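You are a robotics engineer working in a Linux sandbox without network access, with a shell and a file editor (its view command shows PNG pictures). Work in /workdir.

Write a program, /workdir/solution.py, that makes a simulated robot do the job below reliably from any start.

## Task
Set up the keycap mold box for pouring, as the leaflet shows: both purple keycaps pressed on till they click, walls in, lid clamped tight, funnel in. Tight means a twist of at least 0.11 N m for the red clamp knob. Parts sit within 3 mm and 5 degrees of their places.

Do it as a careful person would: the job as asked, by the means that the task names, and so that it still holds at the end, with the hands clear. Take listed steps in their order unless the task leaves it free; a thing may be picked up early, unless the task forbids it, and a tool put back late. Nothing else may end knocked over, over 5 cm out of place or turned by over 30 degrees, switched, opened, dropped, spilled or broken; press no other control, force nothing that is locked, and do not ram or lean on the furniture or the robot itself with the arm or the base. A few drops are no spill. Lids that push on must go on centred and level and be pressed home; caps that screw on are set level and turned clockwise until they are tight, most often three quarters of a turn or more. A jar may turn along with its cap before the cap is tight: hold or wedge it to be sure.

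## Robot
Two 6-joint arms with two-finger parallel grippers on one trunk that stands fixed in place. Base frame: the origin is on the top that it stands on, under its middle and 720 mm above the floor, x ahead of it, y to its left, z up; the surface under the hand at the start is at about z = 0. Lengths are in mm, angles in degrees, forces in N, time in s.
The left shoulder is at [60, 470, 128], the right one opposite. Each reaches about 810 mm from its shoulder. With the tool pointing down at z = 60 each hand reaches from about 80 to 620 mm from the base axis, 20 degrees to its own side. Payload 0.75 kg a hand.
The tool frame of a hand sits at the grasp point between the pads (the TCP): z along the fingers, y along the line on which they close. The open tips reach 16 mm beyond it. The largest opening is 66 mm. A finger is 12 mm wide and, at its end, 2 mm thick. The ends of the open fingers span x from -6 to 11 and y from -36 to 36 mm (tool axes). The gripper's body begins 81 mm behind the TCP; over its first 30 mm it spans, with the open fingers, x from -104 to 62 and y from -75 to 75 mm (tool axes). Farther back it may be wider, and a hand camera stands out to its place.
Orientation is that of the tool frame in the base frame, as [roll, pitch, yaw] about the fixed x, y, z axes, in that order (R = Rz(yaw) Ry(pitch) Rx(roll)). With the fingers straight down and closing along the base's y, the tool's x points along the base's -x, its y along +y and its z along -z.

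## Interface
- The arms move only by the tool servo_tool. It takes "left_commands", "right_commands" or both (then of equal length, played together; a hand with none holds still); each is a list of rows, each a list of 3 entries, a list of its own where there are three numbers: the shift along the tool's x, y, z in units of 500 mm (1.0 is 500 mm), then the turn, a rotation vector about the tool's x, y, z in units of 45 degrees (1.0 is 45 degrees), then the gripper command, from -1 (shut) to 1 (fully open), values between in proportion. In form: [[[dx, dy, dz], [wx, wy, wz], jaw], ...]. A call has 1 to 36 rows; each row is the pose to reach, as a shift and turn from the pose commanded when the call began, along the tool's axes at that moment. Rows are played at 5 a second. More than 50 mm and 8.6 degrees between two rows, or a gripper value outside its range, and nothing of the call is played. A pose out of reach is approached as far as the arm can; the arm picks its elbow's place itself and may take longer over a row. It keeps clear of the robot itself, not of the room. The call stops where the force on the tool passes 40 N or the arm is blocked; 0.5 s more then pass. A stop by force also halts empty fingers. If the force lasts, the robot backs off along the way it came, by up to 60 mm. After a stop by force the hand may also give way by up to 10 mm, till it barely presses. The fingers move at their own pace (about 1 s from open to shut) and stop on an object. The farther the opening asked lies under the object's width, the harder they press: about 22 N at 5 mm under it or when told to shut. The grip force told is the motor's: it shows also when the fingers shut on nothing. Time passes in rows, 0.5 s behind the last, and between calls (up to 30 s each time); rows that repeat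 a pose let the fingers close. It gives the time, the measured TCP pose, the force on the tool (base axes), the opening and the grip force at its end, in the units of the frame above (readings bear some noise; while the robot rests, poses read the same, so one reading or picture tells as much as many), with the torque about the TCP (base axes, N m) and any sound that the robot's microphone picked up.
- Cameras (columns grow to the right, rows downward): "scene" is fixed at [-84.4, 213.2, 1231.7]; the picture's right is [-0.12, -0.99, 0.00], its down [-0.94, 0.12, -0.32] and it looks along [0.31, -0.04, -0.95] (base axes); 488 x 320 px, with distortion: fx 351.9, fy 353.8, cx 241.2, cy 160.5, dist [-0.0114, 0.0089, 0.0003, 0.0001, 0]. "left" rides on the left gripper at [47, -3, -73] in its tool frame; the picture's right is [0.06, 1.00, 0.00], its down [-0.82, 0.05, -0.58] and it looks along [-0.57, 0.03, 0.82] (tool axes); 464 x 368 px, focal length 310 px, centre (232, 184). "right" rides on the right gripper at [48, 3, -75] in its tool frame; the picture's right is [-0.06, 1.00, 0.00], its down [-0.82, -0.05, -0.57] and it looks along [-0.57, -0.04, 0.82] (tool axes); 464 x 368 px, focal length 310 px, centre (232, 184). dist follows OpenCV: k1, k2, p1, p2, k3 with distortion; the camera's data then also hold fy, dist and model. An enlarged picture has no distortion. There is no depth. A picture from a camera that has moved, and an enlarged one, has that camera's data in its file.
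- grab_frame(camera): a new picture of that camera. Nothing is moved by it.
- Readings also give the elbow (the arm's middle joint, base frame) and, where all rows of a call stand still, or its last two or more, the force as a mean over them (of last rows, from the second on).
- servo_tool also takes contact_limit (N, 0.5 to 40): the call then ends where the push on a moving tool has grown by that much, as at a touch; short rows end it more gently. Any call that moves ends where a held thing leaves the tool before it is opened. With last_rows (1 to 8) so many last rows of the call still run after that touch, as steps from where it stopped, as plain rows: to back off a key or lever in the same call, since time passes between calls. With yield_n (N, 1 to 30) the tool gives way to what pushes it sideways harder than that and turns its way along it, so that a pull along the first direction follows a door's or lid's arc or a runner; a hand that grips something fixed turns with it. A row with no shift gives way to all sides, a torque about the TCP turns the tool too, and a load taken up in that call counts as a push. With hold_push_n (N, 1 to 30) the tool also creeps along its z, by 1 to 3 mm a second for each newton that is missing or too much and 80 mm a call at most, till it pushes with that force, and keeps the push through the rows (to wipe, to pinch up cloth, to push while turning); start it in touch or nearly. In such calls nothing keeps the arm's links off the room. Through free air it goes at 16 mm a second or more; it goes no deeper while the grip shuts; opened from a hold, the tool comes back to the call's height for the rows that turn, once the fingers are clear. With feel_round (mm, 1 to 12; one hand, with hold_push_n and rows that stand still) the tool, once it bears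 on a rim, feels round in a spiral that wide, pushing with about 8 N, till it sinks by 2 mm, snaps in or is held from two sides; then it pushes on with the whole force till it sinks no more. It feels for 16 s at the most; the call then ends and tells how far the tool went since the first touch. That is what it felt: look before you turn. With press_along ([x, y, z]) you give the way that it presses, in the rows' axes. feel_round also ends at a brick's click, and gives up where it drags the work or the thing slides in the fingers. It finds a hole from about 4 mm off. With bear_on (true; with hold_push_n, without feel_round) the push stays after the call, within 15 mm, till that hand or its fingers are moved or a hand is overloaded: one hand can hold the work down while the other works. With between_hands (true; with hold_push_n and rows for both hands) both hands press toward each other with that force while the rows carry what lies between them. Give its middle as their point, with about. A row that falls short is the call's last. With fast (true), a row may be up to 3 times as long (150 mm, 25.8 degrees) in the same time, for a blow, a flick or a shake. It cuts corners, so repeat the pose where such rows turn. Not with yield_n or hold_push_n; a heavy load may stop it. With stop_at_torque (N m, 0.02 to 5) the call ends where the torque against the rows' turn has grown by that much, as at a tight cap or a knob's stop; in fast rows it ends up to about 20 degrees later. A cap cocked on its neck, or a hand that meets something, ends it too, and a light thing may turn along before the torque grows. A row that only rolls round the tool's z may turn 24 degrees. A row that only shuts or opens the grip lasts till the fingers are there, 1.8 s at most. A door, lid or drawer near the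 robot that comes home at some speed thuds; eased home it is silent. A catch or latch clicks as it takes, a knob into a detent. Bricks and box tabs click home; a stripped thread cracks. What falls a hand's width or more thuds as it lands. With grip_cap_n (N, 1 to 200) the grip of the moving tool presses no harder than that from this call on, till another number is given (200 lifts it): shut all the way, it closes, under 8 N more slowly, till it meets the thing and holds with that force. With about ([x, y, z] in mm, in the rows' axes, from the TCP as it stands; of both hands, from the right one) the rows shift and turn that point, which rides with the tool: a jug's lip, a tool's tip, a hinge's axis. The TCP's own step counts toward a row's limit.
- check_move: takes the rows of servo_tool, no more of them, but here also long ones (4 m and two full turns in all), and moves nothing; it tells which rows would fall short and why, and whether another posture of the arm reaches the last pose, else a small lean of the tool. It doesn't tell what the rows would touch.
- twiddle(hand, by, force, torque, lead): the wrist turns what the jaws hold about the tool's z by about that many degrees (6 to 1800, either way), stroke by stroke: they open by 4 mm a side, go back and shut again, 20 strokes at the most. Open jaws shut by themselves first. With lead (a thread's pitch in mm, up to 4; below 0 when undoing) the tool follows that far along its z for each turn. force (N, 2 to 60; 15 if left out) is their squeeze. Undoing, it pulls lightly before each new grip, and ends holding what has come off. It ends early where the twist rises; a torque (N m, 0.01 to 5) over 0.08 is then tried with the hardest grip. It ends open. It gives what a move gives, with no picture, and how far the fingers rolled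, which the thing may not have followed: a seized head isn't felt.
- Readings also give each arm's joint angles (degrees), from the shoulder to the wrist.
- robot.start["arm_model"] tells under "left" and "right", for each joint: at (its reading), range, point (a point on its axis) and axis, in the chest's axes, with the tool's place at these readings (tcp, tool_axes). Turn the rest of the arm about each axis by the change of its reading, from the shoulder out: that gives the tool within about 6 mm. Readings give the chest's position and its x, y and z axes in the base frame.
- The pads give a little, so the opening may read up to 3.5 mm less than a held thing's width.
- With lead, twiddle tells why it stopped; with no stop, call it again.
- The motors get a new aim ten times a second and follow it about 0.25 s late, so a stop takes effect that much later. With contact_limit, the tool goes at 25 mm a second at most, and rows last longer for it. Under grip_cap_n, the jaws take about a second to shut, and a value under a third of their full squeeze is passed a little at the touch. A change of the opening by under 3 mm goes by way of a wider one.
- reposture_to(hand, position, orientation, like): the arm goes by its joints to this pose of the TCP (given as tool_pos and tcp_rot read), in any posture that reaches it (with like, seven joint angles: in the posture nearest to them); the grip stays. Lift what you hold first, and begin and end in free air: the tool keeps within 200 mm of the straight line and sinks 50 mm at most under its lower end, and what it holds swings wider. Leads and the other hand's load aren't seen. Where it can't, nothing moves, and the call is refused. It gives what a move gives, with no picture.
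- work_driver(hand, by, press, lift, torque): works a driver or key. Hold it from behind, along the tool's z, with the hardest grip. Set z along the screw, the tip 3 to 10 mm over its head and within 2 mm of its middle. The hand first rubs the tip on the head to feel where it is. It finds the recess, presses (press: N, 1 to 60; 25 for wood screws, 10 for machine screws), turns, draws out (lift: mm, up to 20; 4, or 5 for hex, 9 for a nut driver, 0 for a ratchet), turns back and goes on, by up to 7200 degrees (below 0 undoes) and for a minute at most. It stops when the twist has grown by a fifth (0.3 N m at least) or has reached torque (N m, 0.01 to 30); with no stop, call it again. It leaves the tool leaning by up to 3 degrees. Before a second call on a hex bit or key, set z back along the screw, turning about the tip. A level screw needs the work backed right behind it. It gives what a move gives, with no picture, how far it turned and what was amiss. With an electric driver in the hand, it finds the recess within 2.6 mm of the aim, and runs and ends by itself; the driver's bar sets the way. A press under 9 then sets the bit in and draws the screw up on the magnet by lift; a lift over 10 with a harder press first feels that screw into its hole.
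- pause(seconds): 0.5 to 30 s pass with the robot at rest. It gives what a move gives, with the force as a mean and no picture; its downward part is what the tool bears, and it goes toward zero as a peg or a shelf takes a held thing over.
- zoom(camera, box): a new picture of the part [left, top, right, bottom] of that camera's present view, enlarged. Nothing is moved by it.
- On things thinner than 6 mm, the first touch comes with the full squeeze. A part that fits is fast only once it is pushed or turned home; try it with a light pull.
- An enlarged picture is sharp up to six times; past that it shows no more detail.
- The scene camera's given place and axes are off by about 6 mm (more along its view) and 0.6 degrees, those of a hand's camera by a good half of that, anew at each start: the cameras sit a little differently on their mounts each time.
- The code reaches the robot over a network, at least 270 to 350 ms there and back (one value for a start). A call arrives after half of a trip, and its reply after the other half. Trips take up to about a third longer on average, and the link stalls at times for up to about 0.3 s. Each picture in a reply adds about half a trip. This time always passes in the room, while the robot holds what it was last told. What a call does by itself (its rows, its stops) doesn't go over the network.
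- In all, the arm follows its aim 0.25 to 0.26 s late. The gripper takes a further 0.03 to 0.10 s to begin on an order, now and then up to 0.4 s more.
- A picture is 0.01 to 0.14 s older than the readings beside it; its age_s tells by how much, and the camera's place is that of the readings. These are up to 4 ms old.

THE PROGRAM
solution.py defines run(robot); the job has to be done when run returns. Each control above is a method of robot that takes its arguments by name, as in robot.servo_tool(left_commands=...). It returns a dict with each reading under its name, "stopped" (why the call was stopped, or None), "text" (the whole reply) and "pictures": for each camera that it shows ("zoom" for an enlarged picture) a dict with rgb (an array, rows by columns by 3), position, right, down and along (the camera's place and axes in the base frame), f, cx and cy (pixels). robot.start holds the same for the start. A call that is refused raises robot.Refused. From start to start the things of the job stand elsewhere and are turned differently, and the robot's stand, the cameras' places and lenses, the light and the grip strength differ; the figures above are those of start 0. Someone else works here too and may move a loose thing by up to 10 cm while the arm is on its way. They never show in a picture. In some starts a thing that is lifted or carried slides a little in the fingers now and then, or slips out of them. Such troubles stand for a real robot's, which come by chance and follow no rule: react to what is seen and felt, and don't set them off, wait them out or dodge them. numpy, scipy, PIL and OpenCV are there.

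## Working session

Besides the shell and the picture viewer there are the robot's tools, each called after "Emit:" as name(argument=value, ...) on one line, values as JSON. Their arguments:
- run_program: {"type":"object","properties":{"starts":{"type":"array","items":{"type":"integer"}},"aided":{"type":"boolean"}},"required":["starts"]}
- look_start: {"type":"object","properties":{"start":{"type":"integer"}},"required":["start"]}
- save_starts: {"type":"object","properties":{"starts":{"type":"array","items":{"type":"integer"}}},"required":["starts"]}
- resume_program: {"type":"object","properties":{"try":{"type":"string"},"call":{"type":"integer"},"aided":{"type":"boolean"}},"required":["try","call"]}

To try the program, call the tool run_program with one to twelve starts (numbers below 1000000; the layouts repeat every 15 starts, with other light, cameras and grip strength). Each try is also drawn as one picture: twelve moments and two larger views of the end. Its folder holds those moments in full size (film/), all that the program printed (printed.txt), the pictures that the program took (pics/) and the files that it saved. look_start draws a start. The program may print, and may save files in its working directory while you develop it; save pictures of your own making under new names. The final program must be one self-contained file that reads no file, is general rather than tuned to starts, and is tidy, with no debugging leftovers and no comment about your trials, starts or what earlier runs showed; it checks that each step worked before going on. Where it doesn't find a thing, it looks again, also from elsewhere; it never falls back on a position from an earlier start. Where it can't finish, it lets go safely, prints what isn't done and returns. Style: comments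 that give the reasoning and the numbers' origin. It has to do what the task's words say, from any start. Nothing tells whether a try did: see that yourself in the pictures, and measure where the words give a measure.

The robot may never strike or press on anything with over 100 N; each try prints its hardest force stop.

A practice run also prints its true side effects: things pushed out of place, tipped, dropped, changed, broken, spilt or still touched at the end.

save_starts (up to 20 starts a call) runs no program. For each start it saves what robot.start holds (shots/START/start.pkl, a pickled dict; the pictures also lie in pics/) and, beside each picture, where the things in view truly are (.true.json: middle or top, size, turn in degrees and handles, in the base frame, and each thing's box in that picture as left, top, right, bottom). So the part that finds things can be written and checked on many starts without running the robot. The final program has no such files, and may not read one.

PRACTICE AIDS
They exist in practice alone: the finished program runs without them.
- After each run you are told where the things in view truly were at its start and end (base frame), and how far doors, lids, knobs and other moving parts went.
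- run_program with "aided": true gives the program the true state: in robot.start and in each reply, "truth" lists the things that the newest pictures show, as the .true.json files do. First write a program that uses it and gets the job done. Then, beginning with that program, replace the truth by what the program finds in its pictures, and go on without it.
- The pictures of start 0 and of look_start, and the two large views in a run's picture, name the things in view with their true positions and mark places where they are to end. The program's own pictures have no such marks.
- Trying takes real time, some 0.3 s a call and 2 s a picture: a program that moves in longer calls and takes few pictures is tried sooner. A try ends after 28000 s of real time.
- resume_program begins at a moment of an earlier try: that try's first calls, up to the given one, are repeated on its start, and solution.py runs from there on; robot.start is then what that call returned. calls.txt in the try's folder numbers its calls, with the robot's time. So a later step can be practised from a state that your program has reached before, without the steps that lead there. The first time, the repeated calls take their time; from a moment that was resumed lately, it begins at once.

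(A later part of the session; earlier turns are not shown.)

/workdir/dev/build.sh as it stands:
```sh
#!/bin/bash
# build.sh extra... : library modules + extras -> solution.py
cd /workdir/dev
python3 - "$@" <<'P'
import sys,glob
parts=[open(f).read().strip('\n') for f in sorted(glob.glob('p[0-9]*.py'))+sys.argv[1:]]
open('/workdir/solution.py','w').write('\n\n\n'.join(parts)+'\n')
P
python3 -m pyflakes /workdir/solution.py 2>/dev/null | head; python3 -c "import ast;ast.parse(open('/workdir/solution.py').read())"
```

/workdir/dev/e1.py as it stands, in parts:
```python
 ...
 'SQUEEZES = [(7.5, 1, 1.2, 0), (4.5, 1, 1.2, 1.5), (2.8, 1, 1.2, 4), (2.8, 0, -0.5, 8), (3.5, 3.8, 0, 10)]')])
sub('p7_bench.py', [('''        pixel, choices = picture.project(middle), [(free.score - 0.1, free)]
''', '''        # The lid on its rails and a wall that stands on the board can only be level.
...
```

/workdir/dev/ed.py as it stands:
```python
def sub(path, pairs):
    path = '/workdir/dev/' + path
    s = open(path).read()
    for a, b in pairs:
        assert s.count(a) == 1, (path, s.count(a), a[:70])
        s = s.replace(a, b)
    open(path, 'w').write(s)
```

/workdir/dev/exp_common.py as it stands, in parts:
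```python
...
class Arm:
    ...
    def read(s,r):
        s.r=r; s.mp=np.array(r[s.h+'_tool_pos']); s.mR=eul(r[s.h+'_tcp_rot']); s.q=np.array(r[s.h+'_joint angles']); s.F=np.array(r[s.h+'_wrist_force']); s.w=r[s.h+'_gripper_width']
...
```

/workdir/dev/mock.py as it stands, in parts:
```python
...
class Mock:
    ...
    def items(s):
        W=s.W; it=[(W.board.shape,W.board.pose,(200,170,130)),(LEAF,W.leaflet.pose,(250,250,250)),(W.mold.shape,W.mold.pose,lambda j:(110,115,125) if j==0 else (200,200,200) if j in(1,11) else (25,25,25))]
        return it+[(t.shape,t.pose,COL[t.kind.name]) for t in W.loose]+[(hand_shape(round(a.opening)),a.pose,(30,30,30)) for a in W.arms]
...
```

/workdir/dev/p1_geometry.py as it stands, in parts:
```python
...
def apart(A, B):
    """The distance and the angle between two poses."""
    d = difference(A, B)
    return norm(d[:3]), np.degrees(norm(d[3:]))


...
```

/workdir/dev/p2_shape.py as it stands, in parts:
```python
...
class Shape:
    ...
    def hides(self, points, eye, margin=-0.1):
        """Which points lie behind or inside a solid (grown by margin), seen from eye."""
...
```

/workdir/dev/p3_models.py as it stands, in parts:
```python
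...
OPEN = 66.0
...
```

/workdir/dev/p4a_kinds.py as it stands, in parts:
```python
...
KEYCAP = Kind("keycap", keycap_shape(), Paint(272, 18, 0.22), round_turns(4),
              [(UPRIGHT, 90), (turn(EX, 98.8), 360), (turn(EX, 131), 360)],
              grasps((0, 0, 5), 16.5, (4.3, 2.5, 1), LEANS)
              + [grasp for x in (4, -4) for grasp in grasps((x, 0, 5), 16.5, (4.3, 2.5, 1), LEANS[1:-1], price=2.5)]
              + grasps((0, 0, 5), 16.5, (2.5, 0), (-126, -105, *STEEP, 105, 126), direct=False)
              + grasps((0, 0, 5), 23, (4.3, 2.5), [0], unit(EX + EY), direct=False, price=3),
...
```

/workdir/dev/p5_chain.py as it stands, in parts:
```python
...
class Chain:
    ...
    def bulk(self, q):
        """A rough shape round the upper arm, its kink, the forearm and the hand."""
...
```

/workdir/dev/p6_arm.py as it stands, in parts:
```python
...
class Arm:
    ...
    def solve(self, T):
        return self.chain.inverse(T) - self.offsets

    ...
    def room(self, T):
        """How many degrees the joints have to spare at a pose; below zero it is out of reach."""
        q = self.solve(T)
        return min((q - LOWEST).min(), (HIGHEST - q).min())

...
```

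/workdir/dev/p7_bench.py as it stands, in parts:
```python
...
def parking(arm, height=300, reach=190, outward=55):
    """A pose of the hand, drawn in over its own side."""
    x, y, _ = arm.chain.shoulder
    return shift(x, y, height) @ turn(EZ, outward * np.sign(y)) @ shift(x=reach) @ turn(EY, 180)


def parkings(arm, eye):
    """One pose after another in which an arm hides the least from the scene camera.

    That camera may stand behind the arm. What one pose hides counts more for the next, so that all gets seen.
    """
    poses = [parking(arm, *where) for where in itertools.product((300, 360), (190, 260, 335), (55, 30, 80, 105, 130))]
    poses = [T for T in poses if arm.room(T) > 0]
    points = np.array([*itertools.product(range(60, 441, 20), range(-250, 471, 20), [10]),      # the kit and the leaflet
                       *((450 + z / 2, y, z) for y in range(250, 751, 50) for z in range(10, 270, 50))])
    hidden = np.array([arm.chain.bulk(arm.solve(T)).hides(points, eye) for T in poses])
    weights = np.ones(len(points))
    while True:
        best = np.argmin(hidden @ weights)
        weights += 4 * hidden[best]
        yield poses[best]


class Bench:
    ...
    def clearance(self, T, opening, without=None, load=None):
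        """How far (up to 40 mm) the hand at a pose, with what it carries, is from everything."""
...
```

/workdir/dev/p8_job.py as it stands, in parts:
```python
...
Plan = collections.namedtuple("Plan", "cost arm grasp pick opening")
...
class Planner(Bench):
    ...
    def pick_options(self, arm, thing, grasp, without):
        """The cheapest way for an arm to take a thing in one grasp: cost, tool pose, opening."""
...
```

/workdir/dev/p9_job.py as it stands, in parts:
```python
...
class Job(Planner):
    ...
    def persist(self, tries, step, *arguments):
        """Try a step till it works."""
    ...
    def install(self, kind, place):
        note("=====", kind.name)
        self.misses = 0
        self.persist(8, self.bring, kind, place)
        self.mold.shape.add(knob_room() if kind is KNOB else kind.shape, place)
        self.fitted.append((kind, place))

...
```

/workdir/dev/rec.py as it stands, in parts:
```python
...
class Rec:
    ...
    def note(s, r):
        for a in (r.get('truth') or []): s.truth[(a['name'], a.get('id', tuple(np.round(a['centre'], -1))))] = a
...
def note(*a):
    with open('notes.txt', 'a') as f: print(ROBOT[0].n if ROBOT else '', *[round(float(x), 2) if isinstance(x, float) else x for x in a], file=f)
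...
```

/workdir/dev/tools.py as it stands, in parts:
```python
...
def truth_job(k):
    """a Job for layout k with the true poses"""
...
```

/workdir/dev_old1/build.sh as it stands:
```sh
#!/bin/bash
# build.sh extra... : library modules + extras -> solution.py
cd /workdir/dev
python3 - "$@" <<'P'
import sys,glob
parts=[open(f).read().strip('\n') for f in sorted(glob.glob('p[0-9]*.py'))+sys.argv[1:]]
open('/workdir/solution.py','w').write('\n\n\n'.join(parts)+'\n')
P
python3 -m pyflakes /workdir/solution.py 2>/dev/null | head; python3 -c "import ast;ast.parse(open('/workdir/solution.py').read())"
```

```bash
cd /workdir/dev; cat p8_job.py p4a_kinds.py; cat t49.py; cat t48.py
```

```text
# ======================================================================================
# Planning how a part gets to its place
# ======================================================================================

Plan = collections.namedtuple("Plan", "cost arm grasp pick opening")
RELEASE = 6.0       # how much wider than a part the fingers open to let go of it
KNOB_OPENING = 43.0     # 9 mm a side, as the mold may shift by 5 mm when a knob is let go
# Ways to get the fingers round a part, for ever tighter spots: the room on each side of the part, how far
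# the fingertips may stop short by coming to rest on something, their least gap to others, and the cost.
SQUEEZES = [(7.5, 1, 1.2, 0), (4.5, 1, 1.2, 1.5), (2.8, 1, 1.2, 4), (2.8, 0, -0.5, 8), (3.5, 3.8, 0, 10)]


def above(T, low):
    """T raised so far that `low`, the height of its load's lowest point, clears everything."""
    return shift(z=max(CLEAR_HEIGHT - low, 25)) @ T


def drawn_back(T):
    """The tool drawn back along its fingers till their tips clear everything."""
    return T @ shift(z=-np.clip((CLEAR_HEIGHT + TIP_Z - T[2, 3]) / max(-T[2, 2], 0.6), 50, 110))


def strain(arm, poses, least=0):
    """What it costs an arm to take these poses: nothing with joints to spare, no end out of reach."""
    room = np.inf
    for T in poses:
        room = min(room, arm.room(T))
        if room < least:
            return np.inf
    # The robot keeps a leaning hand's body up to 190 mm from the axis of the arm's own foot.
    cramped = tilt(poses[0]) < 150 and norm((apply(poses[0], -111 * EZ) - arm.chain.shoulder)[:2]) < 200
    return max(12 - room, 0) / 6 + abs(arm.solve(poses[0])[5]) / 300 + 20 * cramped


def points_down(T):
    """Whether the fingers are at most 56 degrees from straight down, with the jaws about level."""
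    return T[2, 2] < -0.56 and abs(T[2, 1]) < 0.55


class Planner(Bench):
    def __init__(self, robot):
        super().__init__(robot)
        self.failed = []        # the poses of empty hands at which taking a part went wrong
        self.ways = None        # the detours of the part in work; they take minutes to find

    def setbacks(self, T):
        """How often it went wrong at this spot with the camera on this side. Something may hide the part from there."""
        return sum(T[:3, 0] @ F[:3, 0] > 0.3 and norm(apply(inv(F), T[:3, 3])[:2]) < 30 for F in self.failed)

    def pick_options(self, arm, thing, grasp, without):
        """The cheapest way for an arm to take a thing in one grasp: cost, tool pose, opening."""
        options = []
        for T in filter(points_down, (thing.pose @ twin @ grasp.pose for twin in thing.kind.twins)):
            cost = strain(arm, [T, drawn_back(T), shift(z=60) @ T]) + abs(T[2, 1]) * 6
            if cost < np.inf:
                options.append((cost + np.abs(arm.solve(T) - arm.joints)[3:].max() / 200 + 6 * self.setbacks(T), T))
        best = np.inf, None, None
        sunk = np.clip(-self.height(thing), 0, 5) if options else 0
        options.sort(key=lambda option: option[0])
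        for (cost, T), (spare, give, gap, price) in itertools.product(options, SQUEEZES):
            cost, opening, P = cost + price, min(grasp.width + 2 * spare, OPEN), shift(z=sunk + give) @ T
            if cost < best[0] and all(self.clearance(P @ shift(z=-back), opening, without) > gap for back in (0, 8, 30, 80)):
                cost += max(6 - self.clearance(shift(z=4) @ P, opening, without), 0) / 2
                if cost < best[0]:
                    best = cost, T, opening
        return best

    def place_options(self, arm, kind, held, width, target, without=None, lenient=0.0):
        """The cheapest way to bring a held part (its pose in the tool's frame) to a target: cost, twin.

        A part is never held just as planned, so once it is held the margins are cut by `lenient` mm.
        """
        best = np.inf, None
        opening, low = min(width + RELEASE, OPEN), apply(target, kind.shape.corners)[:, 2].min()
        for twin in kind.twins:
            T = target @ twin @ inv(held)
            path = [T, above(T, low), shift(z=kind.entry + 25) @ T, drawn_back(T)]
            cost = strain(arm, path, -5 if lenient else 0) + abs(T[2, 1]) * 6 if points_down(T) else np.inf
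            if (cost < best[0] and self.clearance(T, width, without) > 1.2 - lenient
                    and all(self.clearance(P, opening, without) > -0.5 - lenient for P in path)):
                cost += max(4 - self.clearance(shift(z=3) @ T, opening, without), 0) / 2
                if cost < best[0]:
                    best = cost, twin
        return best

    def stations(self, thing):
        """Poses in which a part may be set down: on free spots near it, near the mold and between the arms."""
        kind = thing.kind
        # The spots lie on the board and on the table in front of it and behind it.
        points = apply(self.board.pose, list(itertools.product(range(-260, 261, 20), range(-180, 181, 20), [0])))
        points = points[points[:, 0] > 110]
        inside = self.inside_board(points)
        points[:, 2] = BOARD_TOP * (inside > 0)
        gaps = [other.shape.gaps(apply(inv(other.pose), points + 9 * EZ))
                for other in self.things(thing) if other is not self.board]
        on_racks = self.board.shape.gaps(apply(inv(self.board.pose), points + 9 * EZ)) < 1
        gaps.append(np.linalg.norm(points[:, None] - points[on_racks], axis=2).min(1, initial=200) + 10)
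        room = np.min(gaps + [np.abs(inside) + 25], axis=0) - kind.radius
        free = points[room > min(35, room.max() - 10)]
        spots = [free[np.linalg.norm(free - near, axis=1).argmin()] for near in (thing.middle, self.mold.middle, (280, 0, 0))]
        for arm in self.arms:       # each arm needs one within easy reach, even if it is tight
            if np.linalg.norm(spots - arm.chain.shoulder, axis=1).min() > 560:
                spots.append(points[np.argmax(room - 1000 * (np.linalg.norm(points - arm.chain.shoulder, axis=1) > 560))])
        # The hand tilts through only 90 degrees near the table, but a part that is let go aslant falls the rest of the way.
        rests = kind.rests + [Rest(turn(EX, degrees), 360) for degrees in {KEYCAP: [24], KNOB: [30, 106]}.get(kind, [])]
        return [Thing(kind.shape, kind.resting(attitude, spot), kind)
                for spot in np.unique(spots, axis=0) for rest in rests for attitude in kind.attitudes(rest, 30)]

    def holds(self, kind):
        return list(itertools.product(self.arms, sorted(kind.grasps, key=lambda grasp: grasp.cost)))

    def finishing_cost(self, arm, grasp, thing, place):
        if not grasp.direct:
            return np.inf
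        return self.place_options(arm, thing.kind, inv(grasp.pose), grasp.width, self.mold.pose @ place, thing)[0]

    def detours(self, thing, place):
        """Ways by stations, worked out back from the place.

        Gives the stations, what it costs to go on from each, and what it costs to go on from each hold.
        """
        if self.ways is None:
            stations, holds = self.stations(thing), self.holds(thing.kind)
            links = np.array([[self.pick_options(arm, station, grasp, thing)[0] + grasp.cost for arm, grasp in holds]
                              for station in stations])
            onward = np.array([self.finishing_cost(arm, grasp, thing, place) for arm, grasp in holds])
            for _ in range(4):
                leaving = (links + onward).min(1) + 10
                onward = np.minimum(onward, (links + leaving[:, None]).min(0))
            self.ways = stations, leaving, onward
        return self.ways

    def plan(self, thing, place, present=None):
        """How to take a part so that it gets to its place at the least cost, or None. A change of arms costs extra."""
        holds = self.holds(thing.kind)

        def cheapest(onward):
            best = Plan(np.inf, None, None, None, None)
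            for index, (arm, grasp) in enumerate(holds):
                cost = grasp.cost + 2.5 * (present not in (None, arm))
                if cost < best.cost and (cost := cost + onward(index)) < best.cost:
                    taking, T, opening = self.pick_options(arm, thing, grasp, thing)
                    if cost + taking < best.cost:
                        best = Plan(cost + taking, arm, grasp, T, opening)
            return best if best.arm else None

        return (cheapest(lambda index: self.finishing_cost(*holds[index], thing, place))
                or cheapest(self.detours(thing, place)[2].__getitem__))

    def station_for(self, arm, place):
        """Where to set down the held part so that it gets on best; failing that, where it was taken."""
        load, best = arm.load, (np.inf, arm.source)
        stations, leaving, _ = self.detours(Thing(load.shape, arm.pose @ load.pose, load.kind), place)
        for cost, station in sorted(zip(np.minimum(leaving, 100), stations), key=lambda way: way[0]):
            if cost < best[0]:
                putting, twin = self.place_options(arm, load.kind, load.pose, arm.grasp.width, station.pose, lenient=3)
                if cost + putting < best[0]:
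                    best = cost + putting, station.pose @ twin
        return best[1]

    def roll_range(self, arm, T):
        """The widest range of the wrist's roll, in steps of 5 degrees, that keeps the hand at a knob clear."""
        def clear(roll):
            P = arm.rolled(T, roll)
            return all(arm.room(Q) > 0 and self.clearance(Q, KNOB_OPENING, self.mold) > 4 for Q in (P, drawn_back(P)))

        runs = [list(rolls) for free, rolls in itertools.groupby(range(-160, 161, 5), clear) if free]
        return max(runs, key=len, default=[])
# ======================================================================================
# The kinds of parts: how each looks, may lie and may be held, and where it goes
# ======================================================================================

Rest = collections.namedtuple("Rest", "attitude period")            # a way to lie; it repeats every `period` of yaw
Grasp = collections.namedtuple("Grasp", "pose width cost direct")   # the tool's pose in the part's frame


def grasps(point, width, bites, leans, closing=EY, approach=-EZ, direct=True, price=0.0):
    """Grasps whose fingertips end a bite beyond a point. A lean below zero lowers the camera's side.

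    Only direct ones are fit for putting the part in; the others serve to set a fallen part upright.
    """
    found = []
    for lean, bite in itertools.product(leans, bites):
        along = apply(turn(closing, lean), approach)
        tool = pose(np.c_[np.cross(closing, along), closing, along], point) @ shift(-TIP_X, 0, bite - TIP_Z)
        cost = price + ((abs(lean) / 15) ** 1.5 if direct else 3) + 0.6 * (bites[0] - bite)
        found.append(Grasp(tool, width, cost, direct))
    return found


def edge_grasps(width, closing):
    """Grasps of a wall that lies flat. The lowest corner of a fingertip, 4.9 mm from its middle, all but touches the table."""
    return [grasp for lean in np.radians((-54, -46, 0, 36)) for grasp in
            grasps((0, 0, WALL_HEIGHT / 2), width, [(2.2 - 4.9 * abs(np.sin(lean))) / np.cos(lean)], [np.degrees(lean)],
                   closing, -EY, direct=False)]


def round_turns(count):
    return [turn(EZ, 360 * k / count) for k in range(count)]


class Kind:
    """`twins` are the turns that leave a part the same. `entry` is how far above its place it first
    meets what it goes into, and `seat` how far above its place pressing alone brings it."""

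    def __init__(self, name, shape, paint, twins, rests, holds, places, entry, seat=0.0):
        self.name, self.shape, self.paint, self.grasps = name, shape, paint, holds
        self.places, self.entry, self.seat = places, entry, seat
        self.rests = [Rest(*rest) for rest in rests]
        self.twins, self.round = twins, len(twins) > 4
        corners = shape.corners
        self.middle = (corners.min(0) + corners.max(0)) / 2
        self.radius = np.linalg.norm(corners - self.middle, axis=1).max()

    def attitudes(self, rest, step):
        return [turn(EZ, yaw) @ rest.attitude for yaw in range(0, rest.period, step)]

    def levelled(self, T):
        """The resting attitude that is nearest to a pose."""
        if self.round:
            attitudes = [turn(EZ, heading(T[:3, 2]) + 90) @ rest.attitude for rest in self.rests]
            return min(attitudes, key=lambda attitude: angle(attitude[:3, 2], T[:3, 2]))
        ups = [T[:3, :3] @ (rest.attitude @ twin)[2, :3] for rest in self.rests for twin in self.twins]
        return swing(max(ups, key=lambda up: up[2]), EZ) @ pose(T[:3, :3])

    def resting(self, attitude, point):
        """The pose of a part that rests at the height of a point, with its middle over it."""
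        lowest = apply(attitude, self.shape.corners)[:, 2].min() - self.shape.corners[:, 2].min()
        return shift(*(point - np.r_[apply(attitude, self.middle)[:2], lowest])) @ attitude


UPRIGHT = np.eye(4)
LEANS = (-36, -24, -12, 0, 12, 24, 36)
STEEP = (-84, -66, -48, 48, 66, 84)
LID_LEVEL = PLATE_TOP + WALL_HEIGHT
LID_TOP = LID_LEVEL + LID_THICKNESS
SLOT_DEPTH = POST_TOP - PLATE_TOP
WALL_TWINS = round_turns(2) + [shift(z=WALL_HEIGHT) @ turn(axis, 180) for axis in (EX, EY)]
WALL_RESTS = [(UPRIGHT, 180), (turn(EX, 90), 180), (turn(EY, 90), 180)]

# The angles of the rests are those at which two points of the shape touch the table. Parts may slide
# in the fingers, so each is gripped as far down as the things round it allow. A keycap that stands
# askew right beside something can be lifted out by its corners.
KEYCAP = Kind("keycap", keycap_shape(), Paint(272, 18, 0.22), round_turns(4),
              [(UPRIGHT, 90), (turn(EX, 98.8), 360), (turn(EX, 131), 360)],
              grasps((0, 0, 5), 16.5, (4.3, 2.5, 1), LEANS)
              + [grasp for x in (4, -4) for grasp in grasps((x, 0, 5), 16.5, (4.3, 2.5, 1), LEANS[1:-1], price=2.5)]
              + grasps((0, 0, 5), 16.5, (2.5, 0), (-126, -105, *STEEP, 105, 126), direct=False)
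              + grasps((0, 0, 5), 23, (4.3, 2.5), [0], unit(EX + EY), direct=False, price=3),
              [shift(x, 0, 18.5) for x in (STEM_X, -STEM_X)], 4)
# The long wall is held 8 mm off its middle, so that the hand's camera sees both its ends. If it has
# fallen, it is taken by its edges and stood on one end, then taken by its faces and stood upright.
LONG_WALL = Kind("long wall", wall_shape(81), Paint(163, 16, 0.22), WALL_TWINS, WALL_RESTS,
                 grasps((-8, 0, 25), 5, (9, 6, 3), LEANS[1:-1])
                 + grasps((-8, 0, 25), 5, (9, 6), (-36, 36), direct=False) + edge_grasps(WALL_HEIGHT, EZ),
                 [shift(0, y, PLATE_TOP) for y in (24, -24)], SLOT_DEPTH)
SHORT_WALL = Kind("short wall", wall_shape(41), Paint(22, 5.5, 0.58), WALL_TWINS, WALL_RESTS,
                  grasps((0, 0, 25), 5, (3, 1), LEANS) + edge_grasps(WALL_HEIGHT, EZ) + edge_grasps(41, EX),
                  [shift(x, 0, PLATE_TOP) @ turn(EZ, 90) for x in (44, -44)], SLOT_DEPTH)
LID = Kind("lid", lid_shape(), None, round_turns(2), [(UPRIGHT, 180)],
           grasps((0, 0, 3), 56.4, (7, 4.5, 2), LEANS),
           [shift(z=LID_LEVEL)], STUD_TOP - LID_LEVEL)
KNOB = Kind("knob", knob_shape(), Paint(2, 7, 0.38), round_turns(24), [(UPRIGHT, 1), (turn(EX, 90), 360), (turn(EX, 180), 1)],
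            grasps((0, 0, 7), 25.5, (4, 2), LEANS)
            + grasps((0, 0, 8), 25.5, (3,), (-150, -120, *STEEP, 105, 138, 180), direct=False),
            [shift(x, 0, LID_TOP) for x in (STUD_X, -STUD_X)], STUD_TOP - LID_TOP, seat=THREAD)
FUNNEL = Kind("funnel", funnel_shape(), Paint(44, 7, 0.52), round_turns(24), [(UPRIGHT, 1), (turn(EX, 63), 360)],
              grasps((0, 0, 36.5), 42, (4,), (-48, *LEANS, 48)) + grasps((0, 0, 36.5), 42, (4,), STEEP, direct=False),
              [shift(z=LID_TOP - 11)], 11)
WALLS = (LONG_WALL, SHORT_WALL)
KINDS = [KEYCAP, LONG_WALL, SHORT_WALL, LID, KNOB, FUNNEL]      # in the leaflet's order
exec(open('/workdir/dev/st.py').read())
for n in (1,2):
    J=state_job('028_start2011',n,1)
    print('board',J.board.pose[:3,3].round(1),heading(J.board.pose[:3,0]))
    for t in J.loose:
        if t.kind in WALLS+(KEYCAP,): print(t.kind.name,t.middle.round(1),round(tilt(t.pose),1),round(heading(t.pose[:3,0]),1),apply(inv(J.board.pose),t.middle).round(1))
    k=[t for t in J.loose if t.kind is KEYCAP][0]; a=J.arms[0]
    rows=[]
    for g in KEYCAP.grasps:
        if not g.direct: continue
        for tw in KEYCAP.twins:
            T=k.pose@tw@g.pose
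            if strain(a,[T,drawn_back(T)])<np.inf:
                F=apply(T,finger_points(22)); rows.append((round(min(J.clearance(T@shift(z=-b),22,k) for b in (0,8,30,80)),1),round(180-tilt(T)),round(g.cost,1),round(heading(T[:3,0])),[(o.kind.name[0] if o.kind else 'b',round(o.shape.distance(apply(inv(o.pose),F)),1)) for o in J.things(k) if o.shape.distance(apply(inv(o.pose),F))<6],round(J.finishing_cost(a,g,k,KEYCAP.places[1]),1)))
    for r in sorted(rows,key=lambda r:-r[0])[:8]: print(str(r).replace('np.float64',''))
exec(open('/workdir/dev/lib.py').read())
J=truth_job(2)
bench = np.array(list(itertools.product(range(60, 441, 20), range(-250, 471, 20), [10])))
for k,(eye,s) in sorted(pickle.load(open('eyes.pkl','rb')).items()):
    for a in J.arms:
        g=parkings(a,eye); P=[next(g) for _ in range(3)]; H=np.array([a.chain.bulk(a.solve(T)).hides(bench,eye) for T in P])
        if H.any() or abs(P[0][0,3]-169)>5: print(k,a.side[0],eye.round(),*[T[:3,3].round() for T in P],H.mean(1).round(2),H[:2].all(0).mean().round(2))
```

```bash
cd /workdir/dev; cat lib.py | head -60; cat st.py; cat > t50.py <<'E'
exec(open('/workdir/dev/lib.py').read())
res={}
for L in range(15):
    J=truth_job(L)
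    for a in J.arms:
        for w in itertools.product((300, 360), (190, 260, 335), (55, 30, 80, 105, 130)):
            T=parking(a,*w)
            if a.room(T)>0:
                c=J.clearance(T,OPEN)
                k=(a.side,w,tuple(T[:3,3].round()))
                res[k]=min(res.get(k,99),c)
for k,c in res.items():
    if c<39: print(k,round(c,1))
print(len(res))
E
python3 t50.py
```

```text
import glob
for f in sorted(glob.glob('/workdir/dev/p[0-9]*.py'))+['/workdir/dev/rec.py','/workdir/dev/tools.py']: exec(compile(open(f).read(),f,'exec'))
def mosaic(k):
    d=pickle.load(open(glob.glob(f'/workdir/runs/0*_start{k}/tiles.pkl')[0],'rb')); t=d['tiles']
    m=dict(t[0][0]); m['rgb']=np.vstack([np.hstack([x['rgb'] for x in row]) for row in t]); return m,d
exec(open('/workdir/dev/lib.py').read())
def state_job(run,n,layout):
    S=pickle.load(open(f'/workdir/shots/{layout}/start.pkl','rb'))
    class R: start=S
    J=Job(R); d=pickle.load(open(glob.glob(f'/workdir/runs/{run}/state{n}.pkl')[0],'rb'))
    K={k.name:k for k in KINDS}
    for a,s in zip(J.arms,d['arms']): a.offsets,a.mount,a.joints=s['offsets'],s['mount'],s['joints']
    J.leaflet=Thing(leaflet_shape(),d['leaflet']); J.board=Thing(board_shape(),d['board']); J.mold=Thing(base_shape(),d['mold'])
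    J.loose=[Thing(K[n].shape,T,K[n],s) for n,T,s in d['loose']]
    for n,p in d['fitted']: J.mold.shape.add(K[n].shape,p); J.fitted.append((K[n],p))
    return J
58
```

```bash
cd /workdir/dev; cat p6_arm.py p5_chain.py; cat exp10.py | head -40
```

```text
# A joint rests short of its aim: by its sag under the arm's weight, and by its slack against its
# last motion, from friction. Degrees, from comparing aims with readings after free moves; the
# shoulder's figures hold at 400 mm of reach and grow with it.
SAG = np.array([0.0, -0.95, -0.42, 0.0, 0.0, 0.05])
SLACK = np.array([0.18, 0.66, 0.42, 0.18, 0.24, 0.2])


class Trouble(Exception):
    """A step went wrong; the text says how."""


class Arm:
    """One arm and its camera. Poses are true ones: the readings with the joints' offsets added."""

    def __init__(self, robot, side):
        self.robot, self.side = robot, side
        self.chain = Chain(robot.start["arm_model"][side], robot.start["chest position"])
        self.offsets = np.zeros(6)
        self.read(robot.start)
        self.aim = self.joints + self.lag(self.joints)      # what the motors are believed to have been told last
        self.goal = self.pose               # where that aim was meant to bring the tool
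        self.jaw = OPEN
        self.load = None                    # the part in the fingers, with its pose in the tool's frame
        self.grasp = self.source = None     # the grasp in which it was taken, and its pose before that
        self.clicked = False                # whether the microphone has picked up a click
        self.given_mount = inv(self.pose) @ given_camera(robot.start["pictures"][side])
        self.mount = self.given_mount
        self.frame = Picture(robot.start["pictures"][side], np.eye(4))

    def read(self, reply):
        rotation = Rotation.from_euler("xyz", reply[self.side + "_tcp_rot"], degrees=True).as_matrix()
        self.joints = self.chain.inverse(pose(rotation, reply[self.side + "_tool_pos"]))
        self.opening = reply[self.side + "_gripper_width"]
        self.reply = reply

    @property
    def pose(self):
        return self.chain.forward(self.joints + self.offsets)

    def solve(self, T):
        return self.chain.inverse(T) - self.offsets

    def rolled(self, T, roll):
        """A pose turned about the tool's axis, so that the wrist's roll has a given angle."""
        return self.chain.forward(np.r_[self.solve(T)[:5], roll] + self.offsets)

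    def room(self, T):
        """How many degrees the joints have to spare at a pose; below zero it is out of reach."""
        q = self.solve(T)
        return min((q - LOWEST).min(), (HIGHEST - q).min())

    def play(self, aims, **options):
        """Send joint aims as rows, within the rows' limits. Tells whether all were played."""
        poses = [self.chain.forward(self.aim)]
        for aim in aims:
            poses += line(poses[-1], self.chain.forward(aim), 48, 8.2)
        for first in range(0, len(poses) - 1, 36):
            if not self.send([inv(poses[first]) @ T for T in poses[first + 1:first + 37]], **options):
                return False
        self.aim = aims[-1]
        return True

    def send(self, steps, **options):
        """Play poses, given from the one last commanded, as one call. Tells whether all were played."""
        jaw = float(np.clip(2 * self.jaw / OPEN - 1, -1, 1))
        rows = [[(T[:3, 3] / 500).tolist(), (np.degrees(rotvec(T)) / 45).tolist(), jaw] for T in steps]
        self.read(self.robot.servo_tool(**{self.side + "_commands": rows}, **options))
        self.clicked |= any(word in str(self.reply.get("heard")) for word in ("snap", "click"))
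        if self.reply.get("heard"): note("HEARD", self.reply["heard"])
        if self.reply["stopped"]:
            note("STOP", self.reply["stopped"])
            self.aim, self.goal = self.joints + self.lag(self.joints), self.pose
        return not self.reply["stopped"]

    def roll(self, degrees, rate, **options):
        """Turn the wrist alone, clockwise seen from behind, by `rate` degrees a row. Tells whether it got through."""
        while abs(degrees) > 0.1:
            part = np.clip(degrees, -min(170, 35 * rate), min(170, 35 * rate))
            angles = np.linspace(0, part, int(np.ceil(abs(part) / rate)) + 1)[1:]
            if not self.send([turn(EZ, a) for a in angles], **options):
                return False
            self.aim, self.goal = self.aim - np.r_[np.zeros(5), part], self.pose
            degrees -= part
        return True

    @property
    def twist(self):
        """The torque (N m) against a clockwise roll, with the wrist's own friction."""
        return -float(self.pose[:3, 2] @ self.reply[self.side + "_torque"])

    @property
    def push(self):
        """The force (N) with which the hand presses down, with the joints' friction."""
        return self.reply[self.side + "_wrist_force"][2]

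    def lag(self, q, way=0):
        """How far past q to aim for the joints to come to q, moving this way (each from -1 to 1)."""
        reach = self.chain.upper * np.sin(np.radians(q[1] + self.chain.kink)) + self.chain.fore * np.sin(np.radians(q[1] + q[2]))
        return (SAG + SLACK * way) * np.array([1, max(reach, 200) / 400, 1, 1, 1, 1])

    def play_freely(self, aims):
        if not self.play(aims):
            raise Trouble(f"the {self.side} arm was stopped on its way ({self.reply['stopped']})")

    def follow(self, path):
        """Go through joint positions in free air, aiming past each by what the joints fall short."""
        ways = np.clip(np.diff([self.joints] + list(path), axis=0) / 0.2, -1, 1)
        aims = [q + self.lag(q, way) for q, way in zip(path, ways)]
        self.play_freely(aims + aims[-1:])
        # The robot doesn't tell its aim, but in free air that lies within the slack of the reading.
        self.aim = np.clip(self.aim, *(self.joints + self.lag(self.joints, way) for way in (-1, 1)))
        self.goal = self.pose

    def move(self, T, step=30.0):
        """Go straight to a pose in free air, `step` mm a row."""
        self.follow([self.solve(P) for P in line(self.pose, T, step)])

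    def approach(self, T, back, stay=False):
        """Come to a pose exactly, from `back` (a vector) before it.

        Friction makes small reversals unpredictable, so every joint comes from one side, in ever
        shorter steps, and each step is corrected by what the one before fell short. If the hand is to
        go on from there, each joint arrives the way that it will go on. If it is to stay, the pull
        against friction is taken off, or it would creep on as the fingers work.
        """
        goal = self.solve(T)
        lead = self.solve(shift(*back) @ T) - goal
        trend = lead if stay else goal - self.solve(shift(*(-2 * back)) @ T)
        side = np.where(trend > [0, SLACK[1], 0, 0, 0, 0], 1, -1)       # in doubt, the shoulder comes from above
        lead = side * np.maximum(side * lead, 3 * SLACK)
        self.move(self.chain.forward(goal + lead + self.offsets))
        bias = self.lag(goal, -side)
        for share in (0.55, 0.27, 0.1, 0.0):
            self.play_freely([goal + share * lead + bias] * 2)
            # In free air a step falls short by 5 mm at the most.
            note("   short", share, apart(self.pose, self.chain.forward(goal + share * lead + self.offsets))[0])
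            if apart(self.pose, self.chain.forward(goal + share * lead + self.offsets))[0] > 10:
                raise Trouble(f"something is in the {self.side} hand's way")
            bias = bias + 0.8 * (goal + share * lead - self.joints)
        if stay:
            self.play_freely([self.aim + self.lag(goal) - self.lag(goal, -side)])
        self.goal = T

    def go_on(self, *goals, step=2.0):
        """Go on from the last exact goal through others, with the same allowance for the joints' lag.

        On what is in its way the tool presses with 1 to 3.4 N for each mm that it stays short.
        """
        bias = self.aim - self.solve(self.goal)
        aims = [self.solve(P) + bias for A, B in zip((self.goal,) + goals, goals) for P in line(A, B, step)]
        self.goal = goals[-1]
        self.play_freely(aims + aims[-1:])

    def set_jaw(self, width):
        """Open or shut the fingers, and give them the second that this takes."""
        self.jaw = width
        self.play_freely([self.aim] * 5)

    def look(self, box=None):
        """A picture from the hand's camera, or an enlarged one of a part of its view."""
        if box is None:
            data = self.robot.grab_frame(camera=self.side)["pictures"][self.side]
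        else:
            data = self.robot.zoom(camera=self.side, box=[float(v) for v in box])["pictures"]["zoom"]
        # The picture carries the camera's place by the readings, so these are fresh as well.
        self.joints = self.chain.inverse(given_camera(data) @ inv(self.given_mount))
        picture = Picture(data, self.pose @ self.mount)
        picture.arm, picture.blockers = self, [(hand_shape(round(min(self.opening, OPEN))), self.pose)]
        return picture

    def look_at(self, points, margin=20):
        """A picture enlarged so far that these points just fill it, four times at the most."""
        pixels = np.clip(self.frame.project(apply(inv(self.pose @ self.mount), points)), 0, self.frame.size)
        low, high = pixels.min(0) - margin, pixels.max(0) + margin
        half = self.frame.size * np.clip(np.max((high - low) / self.frame.size), 0.25, 1) / 2
        middle = np.clip((low + high) / 2, half, self.frame.size - half)
        return self.look(np.r_[middle - half, middle + half] if half[0] < 0.45 * self.frame.size[0] else None)

    def find_mount(self, picture):
        """Find where the camera truly sits on the hand, from a picture of the open fingers. Tells whether surely."""
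        picture.camera, picture.blockers = self.given_mount, []
        starts = [shift(*(self.given_mount[:3, 2] * depth + EY * across))
                  for depth in (-10, 0, 10) for across in (-3, 3)]
        best = best_of(fit(hand_shape(OPEN), start, picture, 6, (6, 6, 10, 1, 1, 1)) for start in starts)
        self.mount = inv(best.pose) @ self.given_mount
        note("mount", self.side, round(best.score, 2), d6(self.mount, self.given_mount))
        return best.score > 0.8
# ======================================================================================
# The arms
# ======================================================================================

# Waist, shoulder, elbow, forearm roll, wrist bend and wrist roll; the third reading is no joint.
JOINTS = [0, 1, 3, 4, 5, 6]
# Planned poses keep about 10 degrees from the joints' stops, and away from a straight elbow or
# wrist, where a small move of the tool needs a large one of the joints.
LOWEST = np.array([-160, -90, 36, -95, 20, -163])
HIGHEST = np.array([160, 64, 168, 95, 116, 163])


class Chain:
    """The geometry of one arm. With all joints at zero it points up, the elbow kinked forward."""

    def __init__(self, model, chest):
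        _, self.shoulder, elbow, _, wrist, _ = np.array(model["point"])[JOINTS] + chest
        self.upper, self.fore = norm(elbow - self.shoulder), norm(wrist - elbow)
        self.hand = norm(np.array(model["tcp"]) + chest - wrist)
        self.kink = model["at"][3] - angle(elbow - self.shoulder, wrist - elbow)

    def forward(self, q):
        return (shift(*self.shoulder) @ turn(EZ, -q[0]) @ turn(EY, q[1] + self.kink) @ shift(z=self.upper)
                @ turn(EY, q[2] - self.kink) @ shift(z=self.fore)
                @ turn(EZ, -q[3]) @ turn(EY, q[4]) @ turn(EZ, -q[5]) @ shift(z=self.hand))

    def bulk(self, q):
        """A rough shape round the upper arm, its kink, the forearm and the hand."""
        T, s = self.forward(q), Shape()
        upper = apply(turn(EY, self.kink), self.upper * EZ) * [0 * EZ, EZ, EX + EZ]
        points = [*apply(shift(*self.shoulder) @ turn(EZ, -q[0]) @ turn(EY, q[1]), upper), apply(T, -self.hand * EZ), T[:3, 3]]
        ball = unit([way for way in itertools.product((-1, 0, 1), repeat=3) if any(way)])
        for a, b, radius in zip(points, points[1:], (35, 45, 45, 90)):
            s.solid(np.vstack([a + radius * ball, b + radius * ball]))
        return s

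    def inverse(self, T):
        """The joint angles for a tool pose, elbow up. Out of reach, the arm is stretched toward it."""
        wrist = T[:3, 3] - self.hand * T[:3, 2] - self.shoulder
        cosine = (wrist @ wrist - self.upper ** 2 - self.fore ** 2) / (2 * self.upper * self.fore)
        bend = np.arccos(np.clip(cosine, -1, 1))
        slope = (np.arctan2(norm(wrist[:2]), wrist[2])
                 - np.arctan2(self.fore * np.sin(bend), self.upper + self.fore * np.cos(bend)))
        M = (turn(EY, -np.degrees(slope + bend)) @ turn(EZ, -heading(wrist)) @ T)[:3, :3]
        return np.array([-heading(wrist), np.degrees(slope) - self.kink, np.degrees(bend) + self.kink,
                         -heading(M[:2, 2]), angle(M[:, 2], EZ), -heading((-M[2, 0], M[2, 1]))])
def work(robot):
    J = Job(robot); J.persist(3, J.get_ready)
    rng = np.random.default_rng(int(abs(robot.start['pictures']['scene']['position'][0]) * 100))
    for kind in (LONG_WALL, SHORT_WALL):
        place = kind.places[0]
        try:
            J.tried = []
            arm = J.persist(3, lambda: J.pick(J.find(kind), place))
            src = apply(arm.source, kind.middle)
            for _ in range(400):
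                p = src + (J.mold.middle - src) * rng.uniform(0.1, 0.9) + rng.normal(0, 50, 3); p[2] = BOARD_TOP * (J.inside_board(p) > 0)
                gap = min(o.shape.distance(apply(inv(o.pose), (p + 9 * EZ + np.array([apply(turn(EZ, a), r * EX) for a in range(0, 360, 20) for r in (0, 15, 30, 42)])))) for o in J.things())
                T = shift(*(p + (0, 0, 75))) @ pose(arm.pose[:3, :3]) @ turn(EX, rng.choice([-14, 14]))
                if gap > 1.5 and arm.room(T) > 2 and arm.room(shift(z=70) @ T) > 2 and J.clearance(T, OPEN, load=arm.load) > 5 and p[0] > 120: break
            J.rise(arm); J.travel(arm, shift(z=70) @ T); arm.move(T, 10)
            arm.load = None; arm.set_jaw(OPEN); arm.move(shift(z=70) @ T, 15)
            J.lost = T[:3, 3]
            J.tried = [t.middle for t in J.loose if t.kind is kind] * 12
            note("DROPPED at", p)
            J.install(kind, place)
            print(kind.name, "ok;", end=" ")
        except Trouble as e:
            print(kind.name, "FAILED", e, end="; ")
            try: J.persist(2, J.leave)
            except Trouble as e: print("leave", e)
    J.persist(3, J.leave)
```

```bash
cd /workdir/dev; python3 - <<'E'
from ed import sub
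sub('p7_bench.py',[("""    weights = np.ones(len(points))
    while True:
        best = np.argmin(hidden @ weights)
""","""    weights = np.ones(len(points))
    detours = np.array([apart(T, parking(arm))[0] / 10 for T in poses])     # a centimetre farther must show a point more
    while True:
        best = np.argmin(hidden @ weights + detours)
""")])
E
cat > t48.py <<'E'
exec(open('/workdir/dev/lib.py').read())
J=truth_job(2)
bench = np.array(list(itertools.product(range(60, 441, 20), range(-250, 471, 20), [10])))
C=collections.Counter()
for k,(eye,s) in sorted(pickle.load(open('eyes.pkl','rb')).items()):
    for a in J.arms:
        g=parkings(a,eye); P=[next(g) for _ in range(3)]; H=np.array([a.chain.bulk(a.solve(T)).hides(bench,eye) for T in P])
        C[(a.side,tuple(P[0][:3,3].round().astype(int).tolist()))]+=1
        if H[0].mean()>0.1: print(k,a.side[0],eye.round(),*[T[:3,3].round() for T in P],H.mean(1).round(2),H[:2].all(0).mean().round(2))
print(C)
E
python3 t48.py | tail -30
```

```text
103 l [ -66.  808. 1021.] [-155.  727.  300.] [-27. 793. 300.] [225. 565. 300.] [0.14 0.17 0.36] 0.13
2012 l [  34. 1015.  761.] [-27. 793. 300.] [-62. 615. 300.] [285. 600. 360.] [0.23 0.31 0.39] 0.15
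3032 l [  15. 1027.  721.] [285. 600. 360.] [-62. 615. 300.] [-27. 793. 300.] [0.24 0.27 0.29] 0.1
3033 l [-317.  750.  724.] [350. 637. 300.] [ 93. 657. 300.] [-155.  727.  300.] [0.16 0.31 0.3 ] 0.05
3059 r [-225. -711.  825.] [ 252. -745.  300.] [-155. -727.  300.] [-155. -727.  300.] [0.11 0.1  0.1 ] 0.1
3077 l [-288. 1492. 1291.] [-155.  727.  300.] [350. 637. 300.] [-27. 793. 300.] [0.26 0.33 0.36] 0.18
3081 l [-182. 1000. 1320.] [-155.  727.  300.] [-27. 793. 300.] [225. 565. 300.] [0.13 0.16 0.35] 0.11
3085 l [-250.  858.  682.] [350. 637. 300.] [169. 626. 300.] [118. 800. 300.] [0.25 0.41 0.24] 0.07
Counter({('right', (169, -626, 300)): 136, ('left', (169, 626, 300)): 84, ('left', (252, 744, 300)): 41, ('right', (252, -745, 300)): 13, ('left', (209, 683, 360)): 13, ('left', (209, 683, 300)): 10, ('right', (209, -683, 300)): 3, ('left', (-155, 727, 300)): 3, ('right', (225, -565, 300)): 2, ('left', (350, 637, 300)): 2, ('left', (-27, 793, 300)): 1, ('left', (285, 600, 360)): 1, ('right', (350, -638, 300)): 1, ('right', (209, -683, 360)): 1, ('left', (118, 800, 300)): 1})
```

```bash
cd /workdir/dev; cat > exp11.py <<'E'
def work(robot):
    J = Job(robot)
    try:
        J.persist(3, J.get_ready)
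        print([(t.kind.name[:2], round(t.score, 2)) for t in J.loose].__len__(), 'seen', end='; ')
        J.install(KEYCAP, KEYCAP.places[0])
        # the second keycap is first taken by its corners
        every = KEYCAP.grasps
        diagonal = [g for g in every if g.width > 20]
        pick0 = J.pick
        def pick(thing, place):
            plan0 = J.plan
            def plan(thing, place, present=None):
                best = None
                for arm in J.arms:
                    for g in diagonal:
                        c, T, o = J.pick_options(arm, thing, g, thing)
                        c += g.cost + 2.5 * (present not in (None, arm))
                        if T is not None and (best is None or c < best.cost): best = Plan(c, arm, g, T, o)
                return best or plan0(thing, place, present)
            if int(abs(robot.start['pictures']['scene']['position'][0]) * 10) % 2: J.plan = plan; note("DIAGONAL")
            try: return pick0(thing, place)
            finally: J.plan = plan0; J.pick = pick0
        J.pick = pick
        J.install(KEYCAP, KEYCAP.places[1])
        print('keycaps ok')
    except Trouble as e:
        print("FAILED", e)
    J.persist(3, J.leave)
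E
./build.sh rec.py exp11.py; mkdir -p /tmp/m1; cd /tmp/m1; rm -f *; cat /workdir/dev/mock.py | tail -20
```

```text
                            if t.turned>2160: a.joints[5]+=t.turned-2160; t.turned=2160; stop='torque' if o else None
                a.force=3+2*max(a.pose[2,3]-low-a.chain.forward(q-a.lag(q))[2,3]-1,0)*(low<0)
                if low<0: a.joints=a.chain.inverse(shift(z=-low)@a.pose); t.pose=a.pose@H
                if getattr(t,'turned',0)>0: t.pose=W.mold.pose@min(t.kind.places,key=lambda pl:norm(pl[:3,3]-rel))@shift(z=max(THREAD-t.turned/360,0))
                if want>wd: a.held=None
                elif s.drop and s.drop[0] in t.kind.name and t.middle[2]>100:
                    spot=W.stations(t)[0].middle; t.pose=t.kind.resting(turn(EZ,40)@t.kind.rests[int(s.drop[1])].attitude,np.r_[spot[:2],7*(W.inside_board(spot)>0)]); s.drop=None; a.held=None; stop='the held thing left the tool'
            elif want<a.opening:
                for t in sorted(W.loose,key=lambda t:-t.kind.radius):
                    c=apply(inv(a.pose),t.corners); wd=np.ptp(c[:,1])+1
                    if norm(t.middle-apply(a.pose,(3,0,13)))<min(t.kind.radius,25) and abs(c[:,1].mean())<5 and want<wd<a.opening+2: a.held=t,shift(y=-(c[:,1].max()+c[:,1].min())/2)@inv(a.pose)@t.pose,wd
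            a.opening=a.held[2]-1.3 if a.held else want
            if stop: a.cmd=a.chain.forward(a.joints+a.lag(a.joints)); break
        r=dict(stopped=stop,text=text,heard=text or None)
        for b in W.arms: r.update({b.side+'_tool_pos':b.pose[:3,3],b.side+'_tcp_rot':Rotation.from_matrix(b.pose[:3,:3]).as_euler('xyz',degrees=True),b.side+'_gripper_width':b.opening,b.side+'_grip_force':30,b.side+'_wrist_force':[0,0,getattr(b,'force',0) if b.held else 0],b.side+'_torque':[0,0,.3*bool(b.held and getattr(b.held[0],'turned',0)>=2160)]})
        return r
M=Mock(int(sys.argv[1]),sys.argv[2].split(':') if len(sys.argv)>2 else None)
d=f'/tmp/mock{sys.argv[1]}'; os.system(f'rm -rf {d}; mkdir {d}'); os.chdir(d)
import runpy; t0=time.time(); runpy.run_path('/workdir/solution.py')['run'](M); print('\ntime',round(time.time()-t0))
for t in M.W.loose: print(t.kind.name,apply(inv(M.W.mold.pose),t.middle).round(1),end=' ')
```

```bash
cd /tmp/m1; (OMP_NUM_THREADS=1 timeout 500 python3 /workdir/dev/mock.py 1 > a.txt 2>&1 & OMP_NUM_THREADS=1 timeout 500 python3 /workdir/dev/mock.py 2 > b.txt 2>&1; wait); tail -8 a.txt b.txt; grep -c DIAGONAL /tmp/mock1/notes.txt /tmp/mock2/notes.txt
```

```text
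/tmp/mock1/notes.txt:0
/tmp/mock2/notes.txt:0
tail: option used in invalid context -- 8
```

```bash
cd /tmp/m1; tail -n 8 a.txt; echo; tail -n 8 b.txt; cd /workdir/dev; python3 - <<'E'
import pickle
e=pickle.load(open('eyes.pkl','rb'))
for k in (2012, 3032, 3033, 3077, 3081, 3085, 103, 3059, 3020, 3005, 2011, 3001, 3016, 3031,1,2,3,4,5):
    if k in e: print(k,k%15,e[k][0].round(),int(abs(e[k][0][0])*10)%2)
E
```

```text
10 seen; keycaps ok

time 27
long wall [234.2 -57.   17. ] short wall [143.1 -69.8  17. ] long wall [226.6  -2.5  17. ] short wall [135.4 -15.3  17. ] lid [-196.4  -97.3   11. ] funnel [ -34.4 -122.    21. ] keycap [-15.1   0.1  25.9] knob [-132.1   49.1    6.9] keycap [15.   0.1 25.9] knob [ 79.8 -86.7   6.9] 
9 seen; ! no keycap is to be seen; ! no keycap is to be seen; ! no keycap is to be seen; ! no keycap is to be seen; ! no keycap is to be seen; ! no keycap is to be seen; ! no keycap is to be seen; ! no keycap is to be seen; FAILED no keycap is to be seen

time 57
long wall [-230.   60.   17.] short wall [-138.   60.   17.] long wall [-230.    5.   17.] short wall [-138.    5.   17.] lid [203.  40.  11.] funnel [  61.  -159.     8.2] knob [-116.   -42.     6.9] keycap [-15.1  -0.   25.9] knob [-37.  125.   -0.1] 2012 2 [  34. 1015.  761.] 1
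3032 2 [  15. 1027.  721.] 1
3033 3 [-317.  750.  724.] 0
3077 2 [-288. 1492. 1291.] 0
3081 6 [-182. 1000. 1320.] 0
3085 10 [-250.  858.  682.] 1
103 13 [ -66.  808. 1021.] 0
3059 14 [-225. -711.  825.] 0
3020 5 [-357. -670.  743.] 0
3005 5 [-109. -674.  897.] 0
2011 1 [-119.  360. 1153.] 0
3001 1 [-308. -265.  766.] 1
3016 1 [ -87.  273. 1184.] 1
3031 1 [ -68.   96. 1209.] 0
1 1 [ -75.  124. 1206.] 0
2 2 [-425. -552.  781.] 0
3 3 [ -97.   19. 1092.] 0
4 4 [-147. -536.  988.] 0
5 5 [-301. -442.  998.] 0
```

```bash
cd /workdir/dev; sed -i "s/if int(abs(robot.start\['pictures'\]\['scene'\]\['position'\]\[0\]) \* 10) % 2:/if not 340 < robot.start['pictures']['scene']['position'][1] < 380:/" exp11.py; grep -n DIAGONAL exp11.py; ./build.sh rec.py exp11.py
```

```text
21:            if not 340 < robot.start['pictures']['scene']['position'][1] < 380: J.plan = plan; note("DIAGONAL")
```

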